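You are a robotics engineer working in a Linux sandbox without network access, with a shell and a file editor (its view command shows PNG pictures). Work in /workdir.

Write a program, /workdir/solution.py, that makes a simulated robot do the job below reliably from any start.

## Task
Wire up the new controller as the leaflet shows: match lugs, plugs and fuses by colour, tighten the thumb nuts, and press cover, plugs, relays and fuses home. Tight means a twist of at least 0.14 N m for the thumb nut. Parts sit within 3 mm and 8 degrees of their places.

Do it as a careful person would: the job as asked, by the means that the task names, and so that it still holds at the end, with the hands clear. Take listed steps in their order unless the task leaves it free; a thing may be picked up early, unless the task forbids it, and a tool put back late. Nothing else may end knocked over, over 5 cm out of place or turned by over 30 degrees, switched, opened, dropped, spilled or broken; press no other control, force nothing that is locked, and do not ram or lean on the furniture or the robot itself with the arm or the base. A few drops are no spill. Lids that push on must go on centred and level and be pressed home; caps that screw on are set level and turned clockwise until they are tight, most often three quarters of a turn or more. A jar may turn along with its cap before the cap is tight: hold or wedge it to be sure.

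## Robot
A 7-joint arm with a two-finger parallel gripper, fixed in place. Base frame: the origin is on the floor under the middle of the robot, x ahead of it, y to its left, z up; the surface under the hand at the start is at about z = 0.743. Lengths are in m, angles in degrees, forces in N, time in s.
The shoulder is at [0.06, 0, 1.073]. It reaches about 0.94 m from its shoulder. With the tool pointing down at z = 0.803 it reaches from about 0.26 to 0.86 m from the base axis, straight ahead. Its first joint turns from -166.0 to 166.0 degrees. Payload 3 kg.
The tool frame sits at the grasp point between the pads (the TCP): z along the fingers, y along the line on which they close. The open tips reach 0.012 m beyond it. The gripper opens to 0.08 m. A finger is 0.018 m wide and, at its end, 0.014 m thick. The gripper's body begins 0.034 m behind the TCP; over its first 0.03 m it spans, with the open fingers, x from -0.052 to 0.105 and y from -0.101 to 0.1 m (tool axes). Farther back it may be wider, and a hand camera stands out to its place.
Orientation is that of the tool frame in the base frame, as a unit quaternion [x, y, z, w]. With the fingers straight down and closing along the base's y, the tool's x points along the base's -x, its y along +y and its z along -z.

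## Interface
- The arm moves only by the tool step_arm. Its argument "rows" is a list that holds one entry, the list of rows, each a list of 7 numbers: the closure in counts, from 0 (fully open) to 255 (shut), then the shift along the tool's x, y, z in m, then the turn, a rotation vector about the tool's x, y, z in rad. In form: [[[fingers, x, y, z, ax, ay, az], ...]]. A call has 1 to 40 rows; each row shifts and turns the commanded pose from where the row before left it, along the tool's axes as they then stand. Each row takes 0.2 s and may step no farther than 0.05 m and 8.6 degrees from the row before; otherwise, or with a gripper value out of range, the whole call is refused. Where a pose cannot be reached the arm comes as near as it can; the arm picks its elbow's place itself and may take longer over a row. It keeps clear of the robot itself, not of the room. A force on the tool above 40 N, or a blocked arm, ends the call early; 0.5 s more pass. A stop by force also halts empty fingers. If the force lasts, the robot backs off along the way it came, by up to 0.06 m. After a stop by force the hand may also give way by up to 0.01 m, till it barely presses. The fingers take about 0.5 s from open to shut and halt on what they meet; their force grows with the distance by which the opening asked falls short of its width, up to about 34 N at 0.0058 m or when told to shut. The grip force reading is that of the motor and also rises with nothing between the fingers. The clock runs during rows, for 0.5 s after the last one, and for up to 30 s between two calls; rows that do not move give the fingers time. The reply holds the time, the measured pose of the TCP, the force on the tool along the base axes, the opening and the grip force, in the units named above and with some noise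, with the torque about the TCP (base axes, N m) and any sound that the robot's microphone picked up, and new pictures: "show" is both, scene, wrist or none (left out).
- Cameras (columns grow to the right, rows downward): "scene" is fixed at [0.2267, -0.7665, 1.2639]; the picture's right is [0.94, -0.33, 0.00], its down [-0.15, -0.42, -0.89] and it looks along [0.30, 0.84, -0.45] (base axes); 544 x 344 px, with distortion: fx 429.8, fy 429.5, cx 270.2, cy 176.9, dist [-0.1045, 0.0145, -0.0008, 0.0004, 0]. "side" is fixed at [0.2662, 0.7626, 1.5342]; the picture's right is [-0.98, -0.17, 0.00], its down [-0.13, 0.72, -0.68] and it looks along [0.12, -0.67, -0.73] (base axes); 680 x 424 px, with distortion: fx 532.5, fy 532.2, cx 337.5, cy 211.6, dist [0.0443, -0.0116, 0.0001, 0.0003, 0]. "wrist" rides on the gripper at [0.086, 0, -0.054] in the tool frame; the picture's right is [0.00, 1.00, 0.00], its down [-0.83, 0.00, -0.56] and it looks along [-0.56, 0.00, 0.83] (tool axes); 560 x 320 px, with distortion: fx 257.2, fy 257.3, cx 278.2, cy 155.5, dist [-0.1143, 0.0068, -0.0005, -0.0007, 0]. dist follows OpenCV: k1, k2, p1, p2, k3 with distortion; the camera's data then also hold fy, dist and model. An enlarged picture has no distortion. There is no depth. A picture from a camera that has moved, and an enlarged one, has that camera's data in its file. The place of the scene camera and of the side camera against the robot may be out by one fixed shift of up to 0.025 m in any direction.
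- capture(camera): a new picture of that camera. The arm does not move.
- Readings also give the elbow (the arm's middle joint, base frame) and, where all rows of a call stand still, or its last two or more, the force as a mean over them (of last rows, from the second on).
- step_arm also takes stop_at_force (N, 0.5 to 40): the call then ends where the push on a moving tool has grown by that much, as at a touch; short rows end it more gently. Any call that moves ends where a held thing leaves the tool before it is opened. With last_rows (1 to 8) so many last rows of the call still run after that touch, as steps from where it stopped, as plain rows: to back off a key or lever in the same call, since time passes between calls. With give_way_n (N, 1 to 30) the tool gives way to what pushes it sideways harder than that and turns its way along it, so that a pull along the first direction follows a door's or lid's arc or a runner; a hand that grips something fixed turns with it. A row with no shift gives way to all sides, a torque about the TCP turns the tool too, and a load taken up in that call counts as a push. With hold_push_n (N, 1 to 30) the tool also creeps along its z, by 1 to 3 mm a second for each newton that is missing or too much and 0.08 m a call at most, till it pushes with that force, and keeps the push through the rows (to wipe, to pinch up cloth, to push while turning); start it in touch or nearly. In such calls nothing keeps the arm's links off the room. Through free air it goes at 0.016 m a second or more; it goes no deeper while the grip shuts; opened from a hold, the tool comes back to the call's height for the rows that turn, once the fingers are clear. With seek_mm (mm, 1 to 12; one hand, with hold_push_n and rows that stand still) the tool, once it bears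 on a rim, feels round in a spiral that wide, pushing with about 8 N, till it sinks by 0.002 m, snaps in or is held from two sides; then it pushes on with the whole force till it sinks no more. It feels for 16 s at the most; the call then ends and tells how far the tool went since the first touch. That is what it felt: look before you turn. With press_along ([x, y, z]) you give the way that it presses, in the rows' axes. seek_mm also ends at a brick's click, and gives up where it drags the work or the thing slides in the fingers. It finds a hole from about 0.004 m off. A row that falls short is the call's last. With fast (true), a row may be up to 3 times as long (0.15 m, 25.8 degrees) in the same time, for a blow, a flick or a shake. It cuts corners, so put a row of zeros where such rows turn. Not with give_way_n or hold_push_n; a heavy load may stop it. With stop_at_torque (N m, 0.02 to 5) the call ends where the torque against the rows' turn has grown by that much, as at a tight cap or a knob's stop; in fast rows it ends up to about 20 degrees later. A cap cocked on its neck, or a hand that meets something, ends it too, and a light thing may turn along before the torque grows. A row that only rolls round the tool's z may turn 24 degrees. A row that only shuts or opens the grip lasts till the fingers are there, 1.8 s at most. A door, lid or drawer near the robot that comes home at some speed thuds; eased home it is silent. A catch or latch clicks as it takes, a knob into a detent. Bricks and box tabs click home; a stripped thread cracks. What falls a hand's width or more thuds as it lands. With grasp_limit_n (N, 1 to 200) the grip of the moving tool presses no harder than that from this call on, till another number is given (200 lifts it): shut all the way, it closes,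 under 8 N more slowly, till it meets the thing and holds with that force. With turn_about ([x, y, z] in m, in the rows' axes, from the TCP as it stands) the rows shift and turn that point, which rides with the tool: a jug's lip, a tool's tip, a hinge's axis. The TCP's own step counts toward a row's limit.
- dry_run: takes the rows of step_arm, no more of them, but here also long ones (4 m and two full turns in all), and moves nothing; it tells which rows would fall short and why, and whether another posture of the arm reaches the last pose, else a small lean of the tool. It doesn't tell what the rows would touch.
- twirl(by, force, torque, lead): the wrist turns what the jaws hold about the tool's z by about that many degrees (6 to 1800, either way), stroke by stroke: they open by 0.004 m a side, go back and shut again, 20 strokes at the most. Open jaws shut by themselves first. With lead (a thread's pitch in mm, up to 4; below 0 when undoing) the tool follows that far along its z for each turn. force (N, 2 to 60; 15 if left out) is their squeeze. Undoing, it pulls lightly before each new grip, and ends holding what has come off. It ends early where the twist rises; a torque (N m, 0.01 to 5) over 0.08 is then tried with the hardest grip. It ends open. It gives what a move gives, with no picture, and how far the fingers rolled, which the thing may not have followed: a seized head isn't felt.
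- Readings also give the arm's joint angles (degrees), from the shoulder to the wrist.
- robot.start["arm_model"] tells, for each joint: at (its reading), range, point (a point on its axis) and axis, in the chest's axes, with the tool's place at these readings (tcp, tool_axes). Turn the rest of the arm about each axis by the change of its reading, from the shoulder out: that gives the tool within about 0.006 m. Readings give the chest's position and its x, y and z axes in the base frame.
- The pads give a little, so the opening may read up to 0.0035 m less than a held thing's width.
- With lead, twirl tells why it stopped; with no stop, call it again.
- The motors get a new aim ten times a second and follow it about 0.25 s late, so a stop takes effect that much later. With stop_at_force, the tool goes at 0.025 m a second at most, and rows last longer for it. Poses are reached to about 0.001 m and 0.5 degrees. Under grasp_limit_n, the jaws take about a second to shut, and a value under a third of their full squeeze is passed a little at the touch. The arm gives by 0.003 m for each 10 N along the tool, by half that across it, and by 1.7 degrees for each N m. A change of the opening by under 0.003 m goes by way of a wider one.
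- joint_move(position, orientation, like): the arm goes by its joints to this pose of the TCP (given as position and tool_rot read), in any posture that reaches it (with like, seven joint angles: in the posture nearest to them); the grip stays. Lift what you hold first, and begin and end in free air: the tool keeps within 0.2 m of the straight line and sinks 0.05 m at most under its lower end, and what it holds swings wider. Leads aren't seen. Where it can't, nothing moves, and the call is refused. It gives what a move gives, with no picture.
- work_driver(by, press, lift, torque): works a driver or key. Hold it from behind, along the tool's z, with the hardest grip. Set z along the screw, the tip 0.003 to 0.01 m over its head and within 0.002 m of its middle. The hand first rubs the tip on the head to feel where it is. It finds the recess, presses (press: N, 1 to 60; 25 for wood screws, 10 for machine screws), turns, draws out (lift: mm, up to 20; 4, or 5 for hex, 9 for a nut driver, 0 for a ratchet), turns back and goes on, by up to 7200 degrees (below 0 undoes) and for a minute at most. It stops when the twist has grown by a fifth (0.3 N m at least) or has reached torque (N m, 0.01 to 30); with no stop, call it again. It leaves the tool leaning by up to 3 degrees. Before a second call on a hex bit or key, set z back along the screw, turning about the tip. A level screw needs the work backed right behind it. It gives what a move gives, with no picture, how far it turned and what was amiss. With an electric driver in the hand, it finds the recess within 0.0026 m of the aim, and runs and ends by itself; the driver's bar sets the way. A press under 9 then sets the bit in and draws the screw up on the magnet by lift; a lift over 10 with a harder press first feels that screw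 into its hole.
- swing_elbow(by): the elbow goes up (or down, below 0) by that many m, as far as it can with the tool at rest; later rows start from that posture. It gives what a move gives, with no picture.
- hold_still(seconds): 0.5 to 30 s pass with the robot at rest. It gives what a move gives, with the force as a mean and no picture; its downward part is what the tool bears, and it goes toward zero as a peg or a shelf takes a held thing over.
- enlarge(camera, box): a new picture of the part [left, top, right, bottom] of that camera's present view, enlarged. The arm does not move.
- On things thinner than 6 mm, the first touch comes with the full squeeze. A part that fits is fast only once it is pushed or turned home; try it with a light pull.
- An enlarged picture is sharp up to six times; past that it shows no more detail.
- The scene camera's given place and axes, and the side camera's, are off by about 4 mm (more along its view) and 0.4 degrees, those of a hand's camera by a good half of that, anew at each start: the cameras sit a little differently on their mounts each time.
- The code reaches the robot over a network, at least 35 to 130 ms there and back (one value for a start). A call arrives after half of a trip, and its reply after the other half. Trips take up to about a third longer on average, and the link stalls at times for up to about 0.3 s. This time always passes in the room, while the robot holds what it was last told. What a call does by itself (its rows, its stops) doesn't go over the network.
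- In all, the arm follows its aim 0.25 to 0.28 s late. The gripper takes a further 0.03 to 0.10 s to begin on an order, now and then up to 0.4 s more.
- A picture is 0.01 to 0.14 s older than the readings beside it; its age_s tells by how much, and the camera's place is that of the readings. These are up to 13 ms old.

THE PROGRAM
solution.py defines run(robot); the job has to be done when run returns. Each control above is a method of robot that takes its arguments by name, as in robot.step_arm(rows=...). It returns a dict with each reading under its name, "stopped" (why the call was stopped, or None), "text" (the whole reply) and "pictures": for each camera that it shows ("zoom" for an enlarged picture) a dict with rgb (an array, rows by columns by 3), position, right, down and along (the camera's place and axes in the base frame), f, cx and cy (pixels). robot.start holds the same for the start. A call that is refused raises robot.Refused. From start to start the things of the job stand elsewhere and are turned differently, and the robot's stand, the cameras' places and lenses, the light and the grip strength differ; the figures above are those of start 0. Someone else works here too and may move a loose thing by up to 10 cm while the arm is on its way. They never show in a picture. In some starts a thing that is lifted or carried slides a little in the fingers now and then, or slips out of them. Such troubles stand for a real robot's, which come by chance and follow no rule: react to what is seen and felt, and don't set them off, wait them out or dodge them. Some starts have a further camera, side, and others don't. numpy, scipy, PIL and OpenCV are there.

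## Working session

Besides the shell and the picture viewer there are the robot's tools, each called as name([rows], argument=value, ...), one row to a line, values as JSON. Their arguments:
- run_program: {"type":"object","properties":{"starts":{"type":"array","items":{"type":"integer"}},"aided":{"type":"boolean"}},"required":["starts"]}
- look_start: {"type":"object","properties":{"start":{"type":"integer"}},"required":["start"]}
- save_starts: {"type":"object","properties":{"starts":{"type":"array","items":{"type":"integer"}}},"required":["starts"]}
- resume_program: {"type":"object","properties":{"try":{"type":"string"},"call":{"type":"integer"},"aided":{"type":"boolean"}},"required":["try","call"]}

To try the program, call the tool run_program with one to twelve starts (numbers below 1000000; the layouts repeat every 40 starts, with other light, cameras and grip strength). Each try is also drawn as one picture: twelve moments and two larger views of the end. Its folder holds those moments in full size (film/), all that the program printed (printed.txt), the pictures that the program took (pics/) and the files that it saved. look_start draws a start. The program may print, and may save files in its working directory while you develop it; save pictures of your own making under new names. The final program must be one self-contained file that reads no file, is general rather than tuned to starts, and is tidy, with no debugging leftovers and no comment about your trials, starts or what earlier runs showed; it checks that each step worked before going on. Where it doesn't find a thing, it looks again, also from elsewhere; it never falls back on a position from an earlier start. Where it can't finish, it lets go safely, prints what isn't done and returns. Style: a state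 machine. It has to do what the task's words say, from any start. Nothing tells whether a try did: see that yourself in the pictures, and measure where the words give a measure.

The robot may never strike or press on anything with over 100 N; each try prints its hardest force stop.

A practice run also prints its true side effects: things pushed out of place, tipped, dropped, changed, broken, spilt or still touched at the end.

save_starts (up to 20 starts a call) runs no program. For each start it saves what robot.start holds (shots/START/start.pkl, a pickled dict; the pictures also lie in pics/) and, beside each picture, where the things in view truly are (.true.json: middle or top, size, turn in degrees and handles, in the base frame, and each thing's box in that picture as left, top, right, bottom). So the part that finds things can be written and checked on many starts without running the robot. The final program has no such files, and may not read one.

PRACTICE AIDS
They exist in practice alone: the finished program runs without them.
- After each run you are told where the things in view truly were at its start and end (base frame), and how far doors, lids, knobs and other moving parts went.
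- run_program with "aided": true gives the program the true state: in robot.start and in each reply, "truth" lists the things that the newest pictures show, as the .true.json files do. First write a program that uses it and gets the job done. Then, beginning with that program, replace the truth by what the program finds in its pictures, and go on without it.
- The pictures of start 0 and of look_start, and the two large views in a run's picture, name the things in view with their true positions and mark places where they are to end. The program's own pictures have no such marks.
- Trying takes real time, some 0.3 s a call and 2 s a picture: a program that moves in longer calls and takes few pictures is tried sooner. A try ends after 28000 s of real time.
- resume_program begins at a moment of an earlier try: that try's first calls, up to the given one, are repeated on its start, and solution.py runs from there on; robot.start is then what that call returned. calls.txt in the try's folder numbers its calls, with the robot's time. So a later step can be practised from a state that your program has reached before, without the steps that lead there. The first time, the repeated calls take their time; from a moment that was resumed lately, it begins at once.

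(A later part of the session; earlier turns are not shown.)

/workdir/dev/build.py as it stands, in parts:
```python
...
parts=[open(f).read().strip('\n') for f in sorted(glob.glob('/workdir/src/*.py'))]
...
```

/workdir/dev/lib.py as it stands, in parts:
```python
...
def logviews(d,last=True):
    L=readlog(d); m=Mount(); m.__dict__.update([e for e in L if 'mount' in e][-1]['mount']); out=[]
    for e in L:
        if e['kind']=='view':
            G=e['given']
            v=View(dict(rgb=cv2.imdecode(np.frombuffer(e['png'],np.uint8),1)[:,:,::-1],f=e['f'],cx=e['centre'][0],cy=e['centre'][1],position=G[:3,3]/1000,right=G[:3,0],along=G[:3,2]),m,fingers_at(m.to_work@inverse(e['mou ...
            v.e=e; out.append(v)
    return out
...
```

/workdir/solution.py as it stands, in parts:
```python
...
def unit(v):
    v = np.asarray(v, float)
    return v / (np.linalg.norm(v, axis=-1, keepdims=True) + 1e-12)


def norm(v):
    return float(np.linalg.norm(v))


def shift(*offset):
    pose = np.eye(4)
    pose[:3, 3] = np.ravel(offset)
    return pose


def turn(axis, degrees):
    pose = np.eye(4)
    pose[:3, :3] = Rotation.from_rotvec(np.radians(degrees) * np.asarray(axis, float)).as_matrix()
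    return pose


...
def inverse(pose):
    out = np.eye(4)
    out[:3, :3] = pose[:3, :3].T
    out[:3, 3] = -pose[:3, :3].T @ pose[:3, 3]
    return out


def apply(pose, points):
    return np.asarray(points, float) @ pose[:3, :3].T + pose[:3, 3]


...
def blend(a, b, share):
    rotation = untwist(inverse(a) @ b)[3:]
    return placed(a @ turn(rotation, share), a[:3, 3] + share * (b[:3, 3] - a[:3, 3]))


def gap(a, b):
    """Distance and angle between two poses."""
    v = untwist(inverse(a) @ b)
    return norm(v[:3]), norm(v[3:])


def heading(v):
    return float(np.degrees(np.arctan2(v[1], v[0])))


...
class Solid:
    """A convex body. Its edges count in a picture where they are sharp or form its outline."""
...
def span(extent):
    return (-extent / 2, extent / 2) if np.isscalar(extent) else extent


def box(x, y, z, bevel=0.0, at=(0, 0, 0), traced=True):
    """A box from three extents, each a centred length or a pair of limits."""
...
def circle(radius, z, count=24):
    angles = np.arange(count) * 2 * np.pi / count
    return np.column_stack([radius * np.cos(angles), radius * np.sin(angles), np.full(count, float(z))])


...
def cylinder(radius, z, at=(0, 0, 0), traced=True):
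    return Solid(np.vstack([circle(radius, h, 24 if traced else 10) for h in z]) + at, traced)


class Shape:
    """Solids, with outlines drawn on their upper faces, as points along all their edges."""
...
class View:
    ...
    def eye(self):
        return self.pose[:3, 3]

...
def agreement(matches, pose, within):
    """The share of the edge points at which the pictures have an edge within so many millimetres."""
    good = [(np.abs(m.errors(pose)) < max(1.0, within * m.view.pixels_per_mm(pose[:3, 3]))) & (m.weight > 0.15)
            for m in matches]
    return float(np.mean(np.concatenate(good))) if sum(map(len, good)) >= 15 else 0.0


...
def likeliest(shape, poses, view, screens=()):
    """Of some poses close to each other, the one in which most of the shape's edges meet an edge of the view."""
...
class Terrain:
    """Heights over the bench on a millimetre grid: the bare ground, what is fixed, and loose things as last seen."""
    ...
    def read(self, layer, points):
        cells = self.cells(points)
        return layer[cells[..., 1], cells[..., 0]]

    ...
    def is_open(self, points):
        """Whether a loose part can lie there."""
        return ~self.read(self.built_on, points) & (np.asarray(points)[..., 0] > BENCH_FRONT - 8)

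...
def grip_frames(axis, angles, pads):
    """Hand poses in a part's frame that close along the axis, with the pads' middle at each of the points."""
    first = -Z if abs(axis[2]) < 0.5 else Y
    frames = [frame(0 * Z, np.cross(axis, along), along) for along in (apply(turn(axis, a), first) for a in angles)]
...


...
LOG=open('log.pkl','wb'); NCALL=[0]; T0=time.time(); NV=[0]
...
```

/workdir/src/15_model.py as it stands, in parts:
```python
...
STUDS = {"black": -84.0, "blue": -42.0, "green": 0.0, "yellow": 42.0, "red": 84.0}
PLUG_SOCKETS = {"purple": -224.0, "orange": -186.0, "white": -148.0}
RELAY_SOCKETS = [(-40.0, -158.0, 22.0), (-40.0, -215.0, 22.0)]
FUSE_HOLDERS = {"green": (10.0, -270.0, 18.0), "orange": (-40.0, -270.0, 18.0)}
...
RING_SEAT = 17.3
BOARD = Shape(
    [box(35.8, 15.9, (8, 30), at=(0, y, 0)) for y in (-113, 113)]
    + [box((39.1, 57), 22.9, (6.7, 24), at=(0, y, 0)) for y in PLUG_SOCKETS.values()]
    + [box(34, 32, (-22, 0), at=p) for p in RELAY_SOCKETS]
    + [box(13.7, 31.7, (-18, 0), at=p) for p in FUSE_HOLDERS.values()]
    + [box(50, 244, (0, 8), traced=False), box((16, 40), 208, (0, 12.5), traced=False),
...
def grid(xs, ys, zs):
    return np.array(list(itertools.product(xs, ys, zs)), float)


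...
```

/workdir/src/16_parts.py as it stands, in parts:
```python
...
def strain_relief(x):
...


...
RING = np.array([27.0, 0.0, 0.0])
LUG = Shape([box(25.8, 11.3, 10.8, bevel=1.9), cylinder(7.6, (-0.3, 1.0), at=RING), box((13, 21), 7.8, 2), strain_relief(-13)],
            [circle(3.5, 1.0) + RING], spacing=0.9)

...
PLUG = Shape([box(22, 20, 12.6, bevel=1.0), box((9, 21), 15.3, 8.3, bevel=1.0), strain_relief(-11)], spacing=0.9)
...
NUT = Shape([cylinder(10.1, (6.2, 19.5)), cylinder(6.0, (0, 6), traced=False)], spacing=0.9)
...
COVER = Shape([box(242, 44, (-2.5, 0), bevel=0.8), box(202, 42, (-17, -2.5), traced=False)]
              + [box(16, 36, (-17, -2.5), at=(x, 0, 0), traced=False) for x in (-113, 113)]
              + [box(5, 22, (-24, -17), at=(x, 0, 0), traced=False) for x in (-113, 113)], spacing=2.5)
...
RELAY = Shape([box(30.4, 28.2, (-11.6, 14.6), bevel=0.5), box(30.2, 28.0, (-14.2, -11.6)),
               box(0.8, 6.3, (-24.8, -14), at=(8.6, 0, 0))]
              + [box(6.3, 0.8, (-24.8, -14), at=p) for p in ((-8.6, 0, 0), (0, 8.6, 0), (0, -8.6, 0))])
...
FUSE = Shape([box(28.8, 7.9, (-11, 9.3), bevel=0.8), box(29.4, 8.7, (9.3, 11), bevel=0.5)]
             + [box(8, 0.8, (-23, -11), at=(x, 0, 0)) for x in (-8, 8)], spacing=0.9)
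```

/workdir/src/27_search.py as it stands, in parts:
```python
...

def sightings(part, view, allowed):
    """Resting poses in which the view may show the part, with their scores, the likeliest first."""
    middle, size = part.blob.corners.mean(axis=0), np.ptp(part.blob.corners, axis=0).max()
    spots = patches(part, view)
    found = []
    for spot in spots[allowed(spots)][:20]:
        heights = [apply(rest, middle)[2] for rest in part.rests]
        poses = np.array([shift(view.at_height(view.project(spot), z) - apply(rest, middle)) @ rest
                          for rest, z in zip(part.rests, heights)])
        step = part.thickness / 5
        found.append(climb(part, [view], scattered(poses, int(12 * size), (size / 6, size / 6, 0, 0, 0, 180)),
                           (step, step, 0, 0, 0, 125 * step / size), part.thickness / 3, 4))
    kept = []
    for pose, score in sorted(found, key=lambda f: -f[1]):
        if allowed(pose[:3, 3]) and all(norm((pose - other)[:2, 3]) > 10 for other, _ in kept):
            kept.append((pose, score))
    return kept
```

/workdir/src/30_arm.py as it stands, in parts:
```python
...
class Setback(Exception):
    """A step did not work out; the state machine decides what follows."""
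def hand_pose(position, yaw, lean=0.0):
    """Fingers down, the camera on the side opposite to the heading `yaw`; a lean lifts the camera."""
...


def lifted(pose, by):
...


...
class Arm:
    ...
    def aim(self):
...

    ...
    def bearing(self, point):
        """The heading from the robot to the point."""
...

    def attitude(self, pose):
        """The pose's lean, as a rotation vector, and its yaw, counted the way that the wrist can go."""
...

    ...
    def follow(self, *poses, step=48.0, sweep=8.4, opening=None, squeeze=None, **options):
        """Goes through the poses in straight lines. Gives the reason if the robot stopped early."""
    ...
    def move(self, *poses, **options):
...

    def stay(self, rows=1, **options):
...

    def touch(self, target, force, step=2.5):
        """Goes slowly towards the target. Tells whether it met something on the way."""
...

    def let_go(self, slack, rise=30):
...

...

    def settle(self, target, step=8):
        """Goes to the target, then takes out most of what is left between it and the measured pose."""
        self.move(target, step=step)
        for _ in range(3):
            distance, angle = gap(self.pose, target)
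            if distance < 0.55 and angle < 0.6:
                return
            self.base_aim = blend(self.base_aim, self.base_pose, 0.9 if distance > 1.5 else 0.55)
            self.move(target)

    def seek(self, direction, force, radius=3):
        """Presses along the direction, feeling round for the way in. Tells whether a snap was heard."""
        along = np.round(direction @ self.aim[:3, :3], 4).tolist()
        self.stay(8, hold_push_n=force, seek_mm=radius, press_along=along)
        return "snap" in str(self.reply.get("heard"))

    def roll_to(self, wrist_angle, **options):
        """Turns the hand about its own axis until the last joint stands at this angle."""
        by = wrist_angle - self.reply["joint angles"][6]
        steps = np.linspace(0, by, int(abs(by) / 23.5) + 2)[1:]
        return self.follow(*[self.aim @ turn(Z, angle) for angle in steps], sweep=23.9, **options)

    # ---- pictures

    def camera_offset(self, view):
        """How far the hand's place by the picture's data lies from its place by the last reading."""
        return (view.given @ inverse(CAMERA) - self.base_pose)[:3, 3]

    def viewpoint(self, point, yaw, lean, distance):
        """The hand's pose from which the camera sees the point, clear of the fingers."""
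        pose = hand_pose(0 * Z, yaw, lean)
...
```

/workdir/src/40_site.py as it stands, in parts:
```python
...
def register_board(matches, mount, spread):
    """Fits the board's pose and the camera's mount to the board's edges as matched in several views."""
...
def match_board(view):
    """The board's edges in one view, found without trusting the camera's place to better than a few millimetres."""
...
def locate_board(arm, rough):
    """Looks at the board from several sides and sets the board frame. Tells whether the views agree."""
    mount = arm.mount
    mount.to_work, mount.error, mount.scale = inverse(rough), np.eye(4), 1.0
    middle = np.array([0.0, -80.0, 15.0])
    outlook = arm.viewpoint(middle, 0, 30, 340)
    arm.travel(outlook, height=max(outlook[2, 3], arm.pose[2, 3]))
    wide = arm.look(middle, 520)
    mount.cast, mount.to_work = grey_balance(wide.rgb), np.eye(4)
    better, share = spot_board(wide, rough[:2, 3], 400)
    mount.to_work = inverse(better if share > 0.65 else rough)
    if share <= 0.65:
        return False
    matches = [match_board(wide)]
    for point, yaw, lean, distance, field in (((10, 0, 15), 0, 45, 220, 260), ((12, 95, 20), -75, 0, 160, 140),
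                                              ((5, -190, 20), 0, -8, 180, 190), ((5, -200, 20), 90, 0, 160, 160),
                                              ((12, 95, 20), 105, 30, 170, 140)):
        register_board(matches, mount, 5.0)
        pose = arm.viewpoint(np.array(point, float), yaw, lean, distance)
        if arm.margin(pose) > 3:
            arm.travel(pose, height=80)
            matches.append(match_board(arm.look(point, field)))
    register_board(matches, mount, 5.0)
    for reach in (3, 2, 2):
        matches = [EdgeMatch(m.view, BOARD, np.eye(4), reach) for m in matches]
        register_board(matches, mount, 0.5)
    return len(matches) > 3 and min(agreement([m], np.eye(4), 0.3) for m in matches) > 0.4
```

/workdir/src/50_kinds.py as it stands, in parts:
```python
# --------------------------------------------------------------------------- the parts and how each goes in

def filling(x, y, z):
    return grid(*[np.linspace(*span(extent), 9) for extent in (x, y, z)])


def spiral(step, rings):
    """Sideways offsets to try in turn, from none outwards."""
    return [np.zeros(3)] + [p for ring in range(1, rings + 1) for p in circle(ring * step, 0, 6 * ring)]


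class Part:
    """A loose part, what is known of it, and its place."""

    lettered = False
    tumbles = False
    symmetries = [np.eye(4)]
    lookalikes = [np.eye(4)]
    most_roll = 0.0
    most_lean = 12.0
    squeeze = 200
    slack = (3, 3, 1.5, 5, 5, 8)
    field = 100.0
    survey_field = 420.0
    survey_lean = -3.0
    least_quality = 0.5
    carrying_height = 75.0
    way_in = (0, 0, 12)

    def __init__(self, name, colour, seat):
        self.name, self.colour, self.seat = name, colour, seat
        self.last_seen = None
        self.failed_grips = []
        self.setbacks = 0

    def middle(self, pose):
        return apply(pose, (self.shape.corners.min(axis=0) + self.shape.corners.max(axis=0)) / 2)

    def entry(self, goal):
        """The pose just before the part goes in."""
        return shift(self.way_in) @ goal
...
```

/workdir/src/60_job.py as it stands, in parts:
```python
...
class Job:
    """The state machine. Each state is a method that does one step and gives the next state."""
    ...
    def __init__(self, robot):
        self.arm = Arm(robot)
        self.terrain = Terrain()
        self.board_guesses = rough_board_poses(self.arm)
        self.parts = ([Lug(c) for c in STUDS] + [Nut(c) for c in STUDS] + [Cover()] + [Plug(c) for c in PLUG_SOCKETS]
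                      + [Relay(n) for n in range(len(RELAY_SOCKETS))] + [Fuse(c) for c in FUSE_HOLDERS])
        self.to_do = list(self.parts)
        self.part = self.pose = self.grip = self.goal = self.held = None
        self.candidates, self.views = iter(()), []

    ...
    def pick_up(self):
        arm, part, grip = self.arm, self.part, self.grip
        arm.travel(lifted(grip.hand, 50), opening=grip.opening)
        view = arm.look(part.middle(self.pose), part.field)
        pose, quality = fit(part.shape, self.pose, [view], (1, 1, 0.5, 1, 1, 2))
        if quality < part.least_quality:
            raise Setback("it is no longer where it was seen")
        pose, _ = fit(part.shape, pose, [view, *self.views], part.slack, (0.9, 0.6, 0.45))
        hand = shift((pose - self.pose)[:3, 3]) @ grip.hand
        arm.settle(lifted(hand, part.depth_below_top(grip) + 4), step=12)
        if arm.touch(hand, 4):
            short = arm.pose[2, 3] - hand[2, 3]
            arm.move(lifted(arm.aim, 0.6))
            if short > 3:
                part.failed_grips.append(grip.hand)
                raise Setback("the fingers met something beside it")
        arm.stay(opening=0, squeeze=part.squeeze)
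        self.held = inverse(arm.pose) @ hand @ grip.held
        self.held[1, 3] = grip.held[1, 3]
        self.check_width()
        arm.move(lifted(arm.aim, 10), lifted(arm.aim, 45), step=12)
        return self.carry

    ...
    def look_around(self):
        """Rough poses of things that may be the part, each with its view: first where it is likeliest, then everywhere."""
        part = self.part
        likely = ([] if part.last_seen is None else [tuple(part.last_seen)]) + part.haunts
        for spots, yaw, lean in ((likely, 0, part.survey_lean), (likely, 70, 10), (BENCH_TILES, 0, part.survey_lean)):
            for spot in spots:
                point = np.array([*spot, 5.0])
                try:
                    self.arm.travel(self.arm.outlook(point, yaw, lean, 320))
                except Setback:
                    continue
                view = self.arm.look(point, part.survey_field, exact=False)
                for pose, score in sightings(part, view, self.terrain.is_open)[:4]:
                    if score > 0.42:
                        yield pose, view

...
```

View /tmp/m.png

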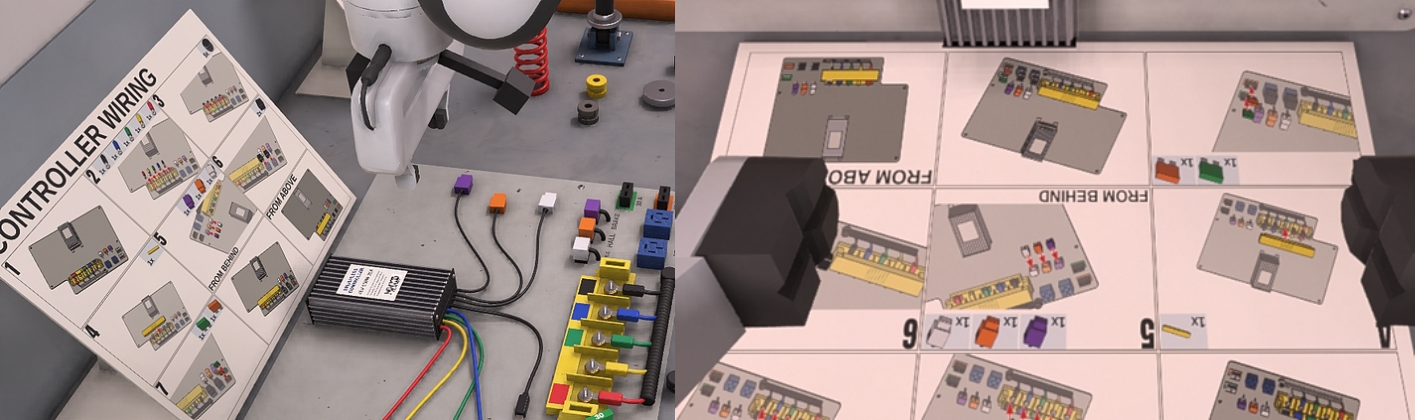

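```bash
cd /workdir && python - <<'E'
def sub(f,a,b,c=1):
    s=open(f).read(); assert a in s,(f,a); open(f,'w').write(s.replace(a,b,c))
sub('src/15_model.py','PLUG_SOCKETS = {"purple": -224.0, "orange": -186.0, "white": -148.0}','PLUG_SOCKETS = {"white": -148.0, "orange": -186.0, "purple": -224.0}')
sub('src/16_parts.py','''LUG = Shape([box(25.8, 11.3, 10.8, bevel=1.9), cylinder(7.6, (-0.3, 1.0), at=RING), box((13, 21), 7.8, 2), strain_relief(-13)],
            [circle(3.5, 1.0) + RING], spacing=0.9)''','''SHANK = Shape([box(25.8, 11.3, 10.8, bevel=1.9), box((13, 21), 7.8, 2), strain_relief(-13)], spacing=0.9)
LUG = Shape([*SHANK.solids, cylinder(7.6, (-0.3, 1.0), at=RING)], [circle(3.45, 1.0) + RING], spacing=0.9)''')
s=open('src/30_arm.py').read()
a=s.index('    def settle('); b=s.index('    # ---- pictures')
s=s[:a]+'''    def settle(self, target, step=8):
        """Goes to the target, then takes out most of what is left between it and the measured pose."""
        self.move(target, step=step)
        for _ in range(2):
            distance, angle = gap(self.pose, target)
            if distance < 0.9 and angle < 0.8:
                return
            self.base_aim = blend(self.base_aim, self.base_pose, 0.9 if distance > 2 else 0.6)
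            self.move(target)

    def seek(self, direction, force, radius=3):
        """Presses along the direction, feeling round for the way in. Tells whether a snap was heard."""
        along = np.round(direction @ self.aim[:3, :3], 4).tolist()
        self.stay(8, hold_push_n=force, seek_mm=radius, press_along=along)
        return "snap" in str(self.reply.get("heard"))

    def roll_to(self, yaw, **options):
        """Turns the hand quickly about its own axis. Gives the reason if the robot stopped early."""
        by = self.attitude(self.aim)[1] - yaw
        steps = np.linspace(0, by, int(abs(by) / 23.5) + 2)[1:]
        return self.follow(*[self.aim @ turn(Z, angle) for angle in steps], sweep=23.9, **options)

'''+s[b:]
open('src/30_arm.py','w').write(s)

sub('src/40_site.py','''        register_board(matches, mount, 0.5)
    return len(matches) > 3 and min(agreement([m], np.eye(4), 0.3) for m in matches) > 0.4''','''        register_board(matches, mount, 0.5)
    agreed = sum(agreement([m], np.eye(4), 0.3) > 0.4 for m in matches)
    return agreed >= max(4, len(matches) - 1)''')

sub('src/27_search.py','def sightings(part, view, allowed):','def sightings(part, view, terrain):')
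sub('src/27_search.py','''    for spot in spots[allowed(spots)][:20]:
        heights = [apply(rest, middle)[2] for rest in part.rests]''','''    for spot in spots[terrain.is_open(spots)][:20]:
        heights = [terrain.read(terrain.ground, spot) + apply(rest, middle)[2] for rest in part.rests]''')
sub('src/27_search.py','if allowed(pose[:3, 3])','if terrain.is_open(pose[:3, 3])')
sub('src/60_job.py','sightings(part, view, self.terrain.is_open)','sightings(part, view, self.terrain)')
sub('src/60_job.py','''        self.parts = ([Lug(c) for c in STUDS] + [Nut(c) for c in STUDS] +''','''        lugs = [Lug(c) for c in STUDS]
        self.parts = (lugs + [Nut(lug) for lug in lugs] +''')
sub('src/60_job.py','if arm.touch(hand, 4):','if arm.touch(hand, 7):')

open('src/50_kinds.py','w').write('''# --------------------------------------------------------------------------- the parts and how each goes in

def filling(x, y, z):
    return grid(*[np.linspace(*span(extent), 9) for extent in (x, y, z)])


class Part:
    """A loose part, what is known of it, and its place."""

    lettered = False
    tumbles = False
    symmetries = [np.eye(4)]
    lookalikes = [np.eye(4)]
    most_roll = 0.0
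    most_lean = 12.0
    squeeze = 200
    slack = (3, 3, 0.7, 4, 4, 8)
    field = 100.0
    survey_field = 420.0
    survey_lean = -3.0
    least_quality = 0.5
    carrying_height = 75.0
    way_in = (0, 0, 14)

    def __init__(self, name, colour, seat):
        self.name, self.colour, self.seat = name, colour, seat
        self.last_seen = None
        self.failed_grips = []
        self.setbacks = 0

    def middle(self, pose):
        return apply(pose, (self.shape.corners.min(axis=0) + self.shape.corners.max(axis=0)) / 2)

    def entry(self, goal):
        """The pose just before the part goes in."""
        return shift(self.way_in) @ goal

    def still_to_go(self, pose):
        return float((pose - self.seat)[:3, 3] @ unit(self.way_in))

    def depth_below_top(self, grip):
        """How far below the part's highest point the fingertips get."""
        return max(0.0, apply(grip.hand @ grip.held, self.shape.corners)[:, 2].max() - grip.hand[2, 3] + 15)

    def identify(self, arm, terrain, rough, wide):
        """The part's pose from a closer look at a sighting, or None if it is something else, and the views taken."""
        view = arm.look(rough[:3, 3], 1.3 * self.field)
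        fits = [fit(self.shape, rough @ twin, [view], self.slack, (3.0, 2.0, 1.4, 0.9, 0.6)) for twin in self.lookalikes]
        pose, quality = max(fits, key=lambda f: f[1])
        return pose if quality > self.least_quality else None, [view]

    def pose_in_hand(self, arm, held):
        """Where the part now sits between the fingers; it may have slid."""
        view = arm.look(self.middle(arm.pose @ held), self.field)
        pose, quality = fit(self.shape, arm.pose @ held, [view], (1, 0.3, 1, 1.5, 3, 1), pivot=arm.pose @ shift(0, 0, 6))
        return inverse(arm.pose) @ pose

    def install(self, arm, held):
        """Presses the part into its place until it snaps."""
        arm.settle(self.entry(self.seat) @ inverse(held))
        snapped = any(arm.seek(-unit(self.way_in), force) for force in (25, 30))
        if not snapped and self.still_to_go(arm.pose @ held) > 2.5:
            raise Setback("it does not go in")
        arm.let_go(6)

    def is_home(self, arm):
        point = self.middle(self.seat)
        arm.travel(arm.outlook(point, 0, -10, 150))
        return self.sits_home_in(arm.look(point, self.field))

    def sits_home_in(self, view):
        screens = [(BOARD, np.eye(4))]
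        poses = [shift(short * unit(self.way_in)) @ self.seat for short in np.arange(-2, 9, 0.5)]
        pose, quality = fit(self.shape, likeliest(self.shape, poses, view, screens), [view],
                            (*(0.3 + np.abs(unit(self.way_in))), 1, 1, 1), (1.0, 0.7, 0.5, 0.45), screens=screens)
        return quality > 0.45 and self.still_to_go(pose) < 2.2 and gap(pose, self.seat)[1] < 5


class Lug(Part):
    shape, blob, thickness = LUG, Shape([box(26, 10, 10)], spacing=3), 11.0
    rests = [shift(0, 0, 5.5)]
    lookalikes = [np.eye(4), turn(Z, 180)]
    haunts = [(150, 150), (260, 130)]
    grip_points = filling(24, 11, 8)
    grip_sets = [(grip_frames(side * Y, [0], [(-8.8, 0, 5.2)]), 11.2, 0.0 if side < 0 else 1.5) for side in (-1, 1)]
    field = 125.0
    way_in = (-0.5, 0, 12)

    def __init__(self, colour):
        self.stud = shift(0, STUDS[colour], RING_SEAT + 0.9)
        super().__init__(f"{colour} lug", colour, self.on_stud())

    def on_stud(self, yaw=0.0, rise=0.0, roll=0.0):
        return lifted(self.stud, rise) @ turn(Z, 180 + yaw) @ turn(X, roll) @ shift(-RING)

    def install(self, arm, held):
        """Lowers the ring over the stud."""
        arm.settle(self.entry(self.seat) @ inverse(held))
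        for _ in range(2):
            arm.seek(-Z, 5)
            if apply(arm.pose @ held, RING)[2] < RING_SEAT + 5:
                return arm.let_go(8)
        raise Setback("the ring does not go over the stud")

    def turned(self, arm, clamped):
        """By how much the lug is turned about its stud, or None if it is not seen on it."""
        point = apply(self.stud, (20, 0, 4))
        arm.travel(arm.outlook(point, 0, 12, 160), height=70)
        view = arm.look(point, self.field)
        screens = [(BOARD, np.eye(4))] + [(NUT, lifted(self.stud, 1))] * clamped
        ways = grid(np.arange(-30, 31), [0], [0]) if clamped else grid(np.arange(-30, 31), range(0, 9, 2), range(-30, 31, 15))
        guess = likeliest(SHANK, [self.on_stud(*way) for way in ways], view, screens)
        pose, quality = fit(SHANK, guess, [view], (0.7, 0.7, 0.3, 1, 1, 2) if clamped else (0.7, 0.7, 1, 6, 4, 2),
                            (1.4, 1.0, 0.7, 0.5, 0.45), pivot=self.stud, screens=screens)
        on_stud = quality > 0.45 and norm((apply(pose, RING) - self.stud[:3, 3])[:2]) < 2.5
        return heading(-pose[:3, 0]) if on_stud else None

    def is_home(self, arm):
        return self.turned(arm, clamped=False) is not None

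    def straighten(self, arm, turned):
        """Takes the end of the sleeve loosely between the fingers and pushes it sideways into line."""
        side, y = np.sign(turned), self.stud[1, 3]
        hand = hand_pose((42, y + 37 * np.tan(np.radians(turned)), 28), 0)
        arm.travel(lifted(hand, 14), height=70, opening=19)
        arm.touch(hand, 6)
        for _ in range(4):
            beyond = side * (arm.pose[1, 3] - y) + arm.width / 2 - 6.5
            if beyond < 0.8 or arm.touch(shift(0, -side * (beyond + 0.5), 0) @ arm.aim, 22):
                break
        arm.move(shift(0, 2 * side, 0) @ arm.pose, shift(0, 2 * side, 30) @ arm.pose, step=10)


class Nut(Part):
    shape, blob, thickness = NUT, Shape([Solid(np.vstack([circle(10.5, z, 12) for z in (6, 19.7)]))], spacing=5), 21.0
    rests = [np.eye(4)]
    symmetries = [turn(Z, angle) for angle in range(0, 360, 15)]
    haunts = [(-30, 200), (-30, -50)]
    grip_points = filling(14, 14, (6, 19.7))
    grip_sets = [(grip_frames(Y, [0], [(0, 0, 21.2)]), 20.6, 0.0)]
    slack = (3, 3, 1, 0.5, 0.5, 0.01)
    field = 80.0
    way_in = (0, 0, 10)

    SNUG, TIGHT = 0.1, 0.22
    CLEAR, LIGHT_HOLD = 27.5, 18.5

    def __init__(self, lug):
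        super().__init__(f"thumb nut on the {lug.colour} stud", "black", lifted(lug.stud, 0.9))
        self.lug = lug

    def hand(self, yaw):
        """Where the hand turns the nut, with the fingertips just above the towers."""
        return hand_pose((*self.seat[:2, 3], 43.8), yaw)

    def install(self, arm, held):
        """Screws the nut down, and straightens the lug under it."""
        if self.still_to_go(arm.pose @ held) > self.way_in[2]:
            hand = self.seat @ inverse(held)
            arm.settle(self.entry(hand))
            arm.touch(lifted(hand, 3), 6)
            arm.roll_to(arm.bearing(self.seat[:3, 3]) - 100, hold_push_n=4)
        self.run_down(arm)
        self.tighten(arm)
        for _ in range(3):
            turned = self.lug.turned(arm, clamped=True)
            if turned is None or abs(turned) < 4.5:
                break
            self.lug.straighten(arm, turned)
            arm.travel(lifted(self.hand(0), 12), height=56, opening=self.CLEAR)
            self.tighten(arm)

    def run_down(self, arm):
        """Spins the nut in long, light strokes until it is snug."""
        ahead = arm.bearing(self.seat[:3, 3])
        arm.stay(opening=self.CLEAR)
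        arm.settle(self.hand(arm.attitude(arm.pose)[1]))
        for _ in range(12):
            arm.roll_to(ahead + 192)
            arm.stay(opening=self.LIGHT_HOLD)
            if arm.width < self.LIGHT_HOLD + 0.6:
                raise Setback("it has come off the stud")
            snug = arm.roll_to(ahead - 100, stop_at_torque=self.SNUG)
            arm.stay(opening=self.CLEAR)
            if snug:
                return

    def tighten(self, arm):
        """Turns slowly with the hardest grip, until the twist is reached twice running."""
        for _ in range(4):
            arm.roll_to(arm.bearing(self.seat[:3, 3]) + 60)
            arm.settle(self.hand(arm.attitude(arm.pose)[1]))
            arm.stay(opening=0)
            tight = all("torque" in str(arm.follow(arm.aim @ turn(Z, by), sweep=3, stop_at_torque=self.TIGHT))
                        for by in (120, 15))
            arm.stay(opening=self.CLEAR)
            if tight:
                return arm.move(lifted(arm.aim, 20), step=10)
        raise Setback("it does not get tight")


class Cover(Part):
    shape, blob, thickness = COVER, Shape([box(242, 44, (-3, 0))], spacing=8), 44.0
    rests = [shift(0, 0, 24)]
    symmetries = [np.eye(4), turn(Z, 180)]
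    haunts = [(210, 360)]
    grip_points = filling(30, 44, (-17, 0))
    grip_sets = [(grip_frames(Y, [0], [(0, 0, -3)]), 44.0, 0.0)]
    slack = (4, 4, 1, 1, 1, 3)
    field = 330.0
    way_in = (0, 0, 12)

    def __init__(self):
        super().__init__("cover", "yellow", shift(0, 0, 45.6) @ turn(Z, 90))


class Plug(Part):
    shape, thickness = PLUG, 20.0
    blob = Shape([Solid(np.vstack([box(22, 20, 12).corners, box((9, 21), 15, 8).corners]))], spacing=4)
    rests = [shift(0, 0, 6.4)]
    lookalikes = [np.eye(4), shift(10, 0, 0) @ turn(Z, 180)]
    haunts = [(160, -200)]
    grip_points = filling(20, 20, 11)
    grip_sets = [(grip_frames(side * Y, [0], [(-1, 0, 4.5)]), 20.0, 0.0 if side < 0 else 1.5) for side in (-1, 1)]
    way_in = (13, 0, 0)

    def __init__(self, colour):
        super().__init__(f"{colour} plug", colour, shift(68.7, PLUG_SOCKETS[colour], 15.4) @ turn(Z, 180))
        self.survey_lean = 26.0 if colour == "white" else 10.0


class Relay(Part):
    shape, blob, thickness = RELAY, Shape([box(29, 29, 28.5)], spacing=6), 29.0
    lettered = tumbles = True
    rests = [shift(0, 0, z) for z in (14.5, 25, 30)]
    haunts = [(0, 290)]

    def __init__(self, number):
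        super().__init__(f"relay {number + 1}", "black", shift(RELAY_SOCKETS[number]) @ shift(0, 0, 14.8))


class Fuse(Part):
    shape, blob, thickness = FUSE, Shape([box(29, 8, 22)], spacing=4), 13.0
    lettered = tumbles = True
    rests = [shift(0, 0, 27), shift(0, 0, 4.5) @ turn(X, 90), shift(0, 0, 14) @ turn(X, 45), shift(0, 0, 14) @ turn(Y, 90)]
    haunts = [(0, 190)]

    def __init__(self, colour):
        super().__init__(f"{colour} fuse", colour, shift(FUSE_HOLDERS[colour]) @ shift(0, 0, 11.5) @ turn(Z, 90))
''')
open('ex/collect.py','w').write('''
def _collect(self):
    arm=self.arm
    for part,n in ((self.parts[14],2),(self.parts[16],1),(self.parts[17],1)):
        self.part=part; C=list(itertools.islice(self.look_around(),n))
        for rough,wide in C:
            pt=rough[:3,3]; ks=[]
            for roll in (-60,50,160):
                try: arm.travel(arm.outlook(pt,arm.bearing(pt)+roll,-5,155))
                except Setback as e: print(e); continue
                ks.append(arm.look(pt,150).number)
            print('TUMBLER',part.name,ks)
            pickle.dump(dict(kind='tumbler',n=NCALL[0],part=part.name,rough=rough,wide=wide.number,views=ks),LOG)
    self.to_do=self.to_do[:14]
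    return self.next_part
_fb=Job.find_board
def _f(self):
    r=_fb(self)
    return (lambda:_collect(self)) if r.__name__=='next_part' else r
Job.find_board=_f
def _rec(self):
    try: self.arm.let_go(8)
    except Setback: pass
    if not self.part or len(self.to_do)>14 or self.arm.reply['clock']>1300: return None
    self.part.setbacks+=1
    if self.part.setbacks>1: self.to_do.remove(self.part)
    return self.next_part
Job.recover=_rec
''')
E
python dev/build.py ex/collect.py; python -m pyflakes solution.py 2>/dev/null | head; cd dev; cat > /tmp/a.py <<'E'
import sys; sys.path.insert(0,'/workdir/dev')
from lib import *
V=logviews(16)
class A:
    def travel(s,*a,**k): pass
    def outlook(s,*a): pass
    def look(s,*a,**k): return s.v
a=A(); _f=fit
def fit(*x,**k):
    p,q=_f(*x,**k); print('q',round(q,2),p[:3,3],end=' '); return p,q
for k,c in zip((13,25,37,49,55),STUDS):
    a.v=V[k]; print(Lug(c).turned(a,False))
for v in V[56:]:
    if v.e['where'].startswith('seen_at'):
        a.v=v; P=[Nut(Lug(c)) for c in STUDS]+[Cover(),Relay(1)]; p=min(P,key=lambda p:norm(p.middle(p.seat)-v.e['point'])); print(p.name,p.is_home(a))
T=Terrain(); print([(p[:3,3],round(s,2)) for p,s in sightings(Nut(Lug('red')),V[66],T)])
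m=match_board(V[1]); print(m.weight.mean())
E
python /tmp/a.py
```

```text
9.519963525229105
7.18646151014666
3.441827756287963
13.048661171570327
18.652250819104864
thumb nut on the black stud True
thumb nut on the green stud True
thumb nut on the yellow stud True
thumb nut on the red stud True
cover True
relay 2 False
[(array([-85.89, 158.79,  -3.  ]), 0.89), (array([-106.88,  259.22,   -3.  ]), 0.84), (array([-76.58, 336.13,  -3.  ]), 0.82), (array([-60.71, 284.38,  -3.  ]), 0.81), (array([ 48.44, 259.13,  -3.  ]), 0.52), (array([ -6.04, 196.19,  -3.  ]), 0.5), (array([155.86, -31.08,   0.  ]), 0.44), (array([ -5.88, 152.72,  -3.  ]), 0.41), (array([134.01, 338.79,  -3.  ]), 0.37), (array([  6.9 , 314.18,  -3.  ]), 0.31), (array([101.08, 359.61,  -3.  ]), 0.29), (array([-76.62, 365.7 ,  -3.  ]), 0.23), (array([  3.8 , 368.27,  -3.  ]), 0.23), (array([-87.43, 365.81,  -3.  ]), 0.22)]
0.91569614
```

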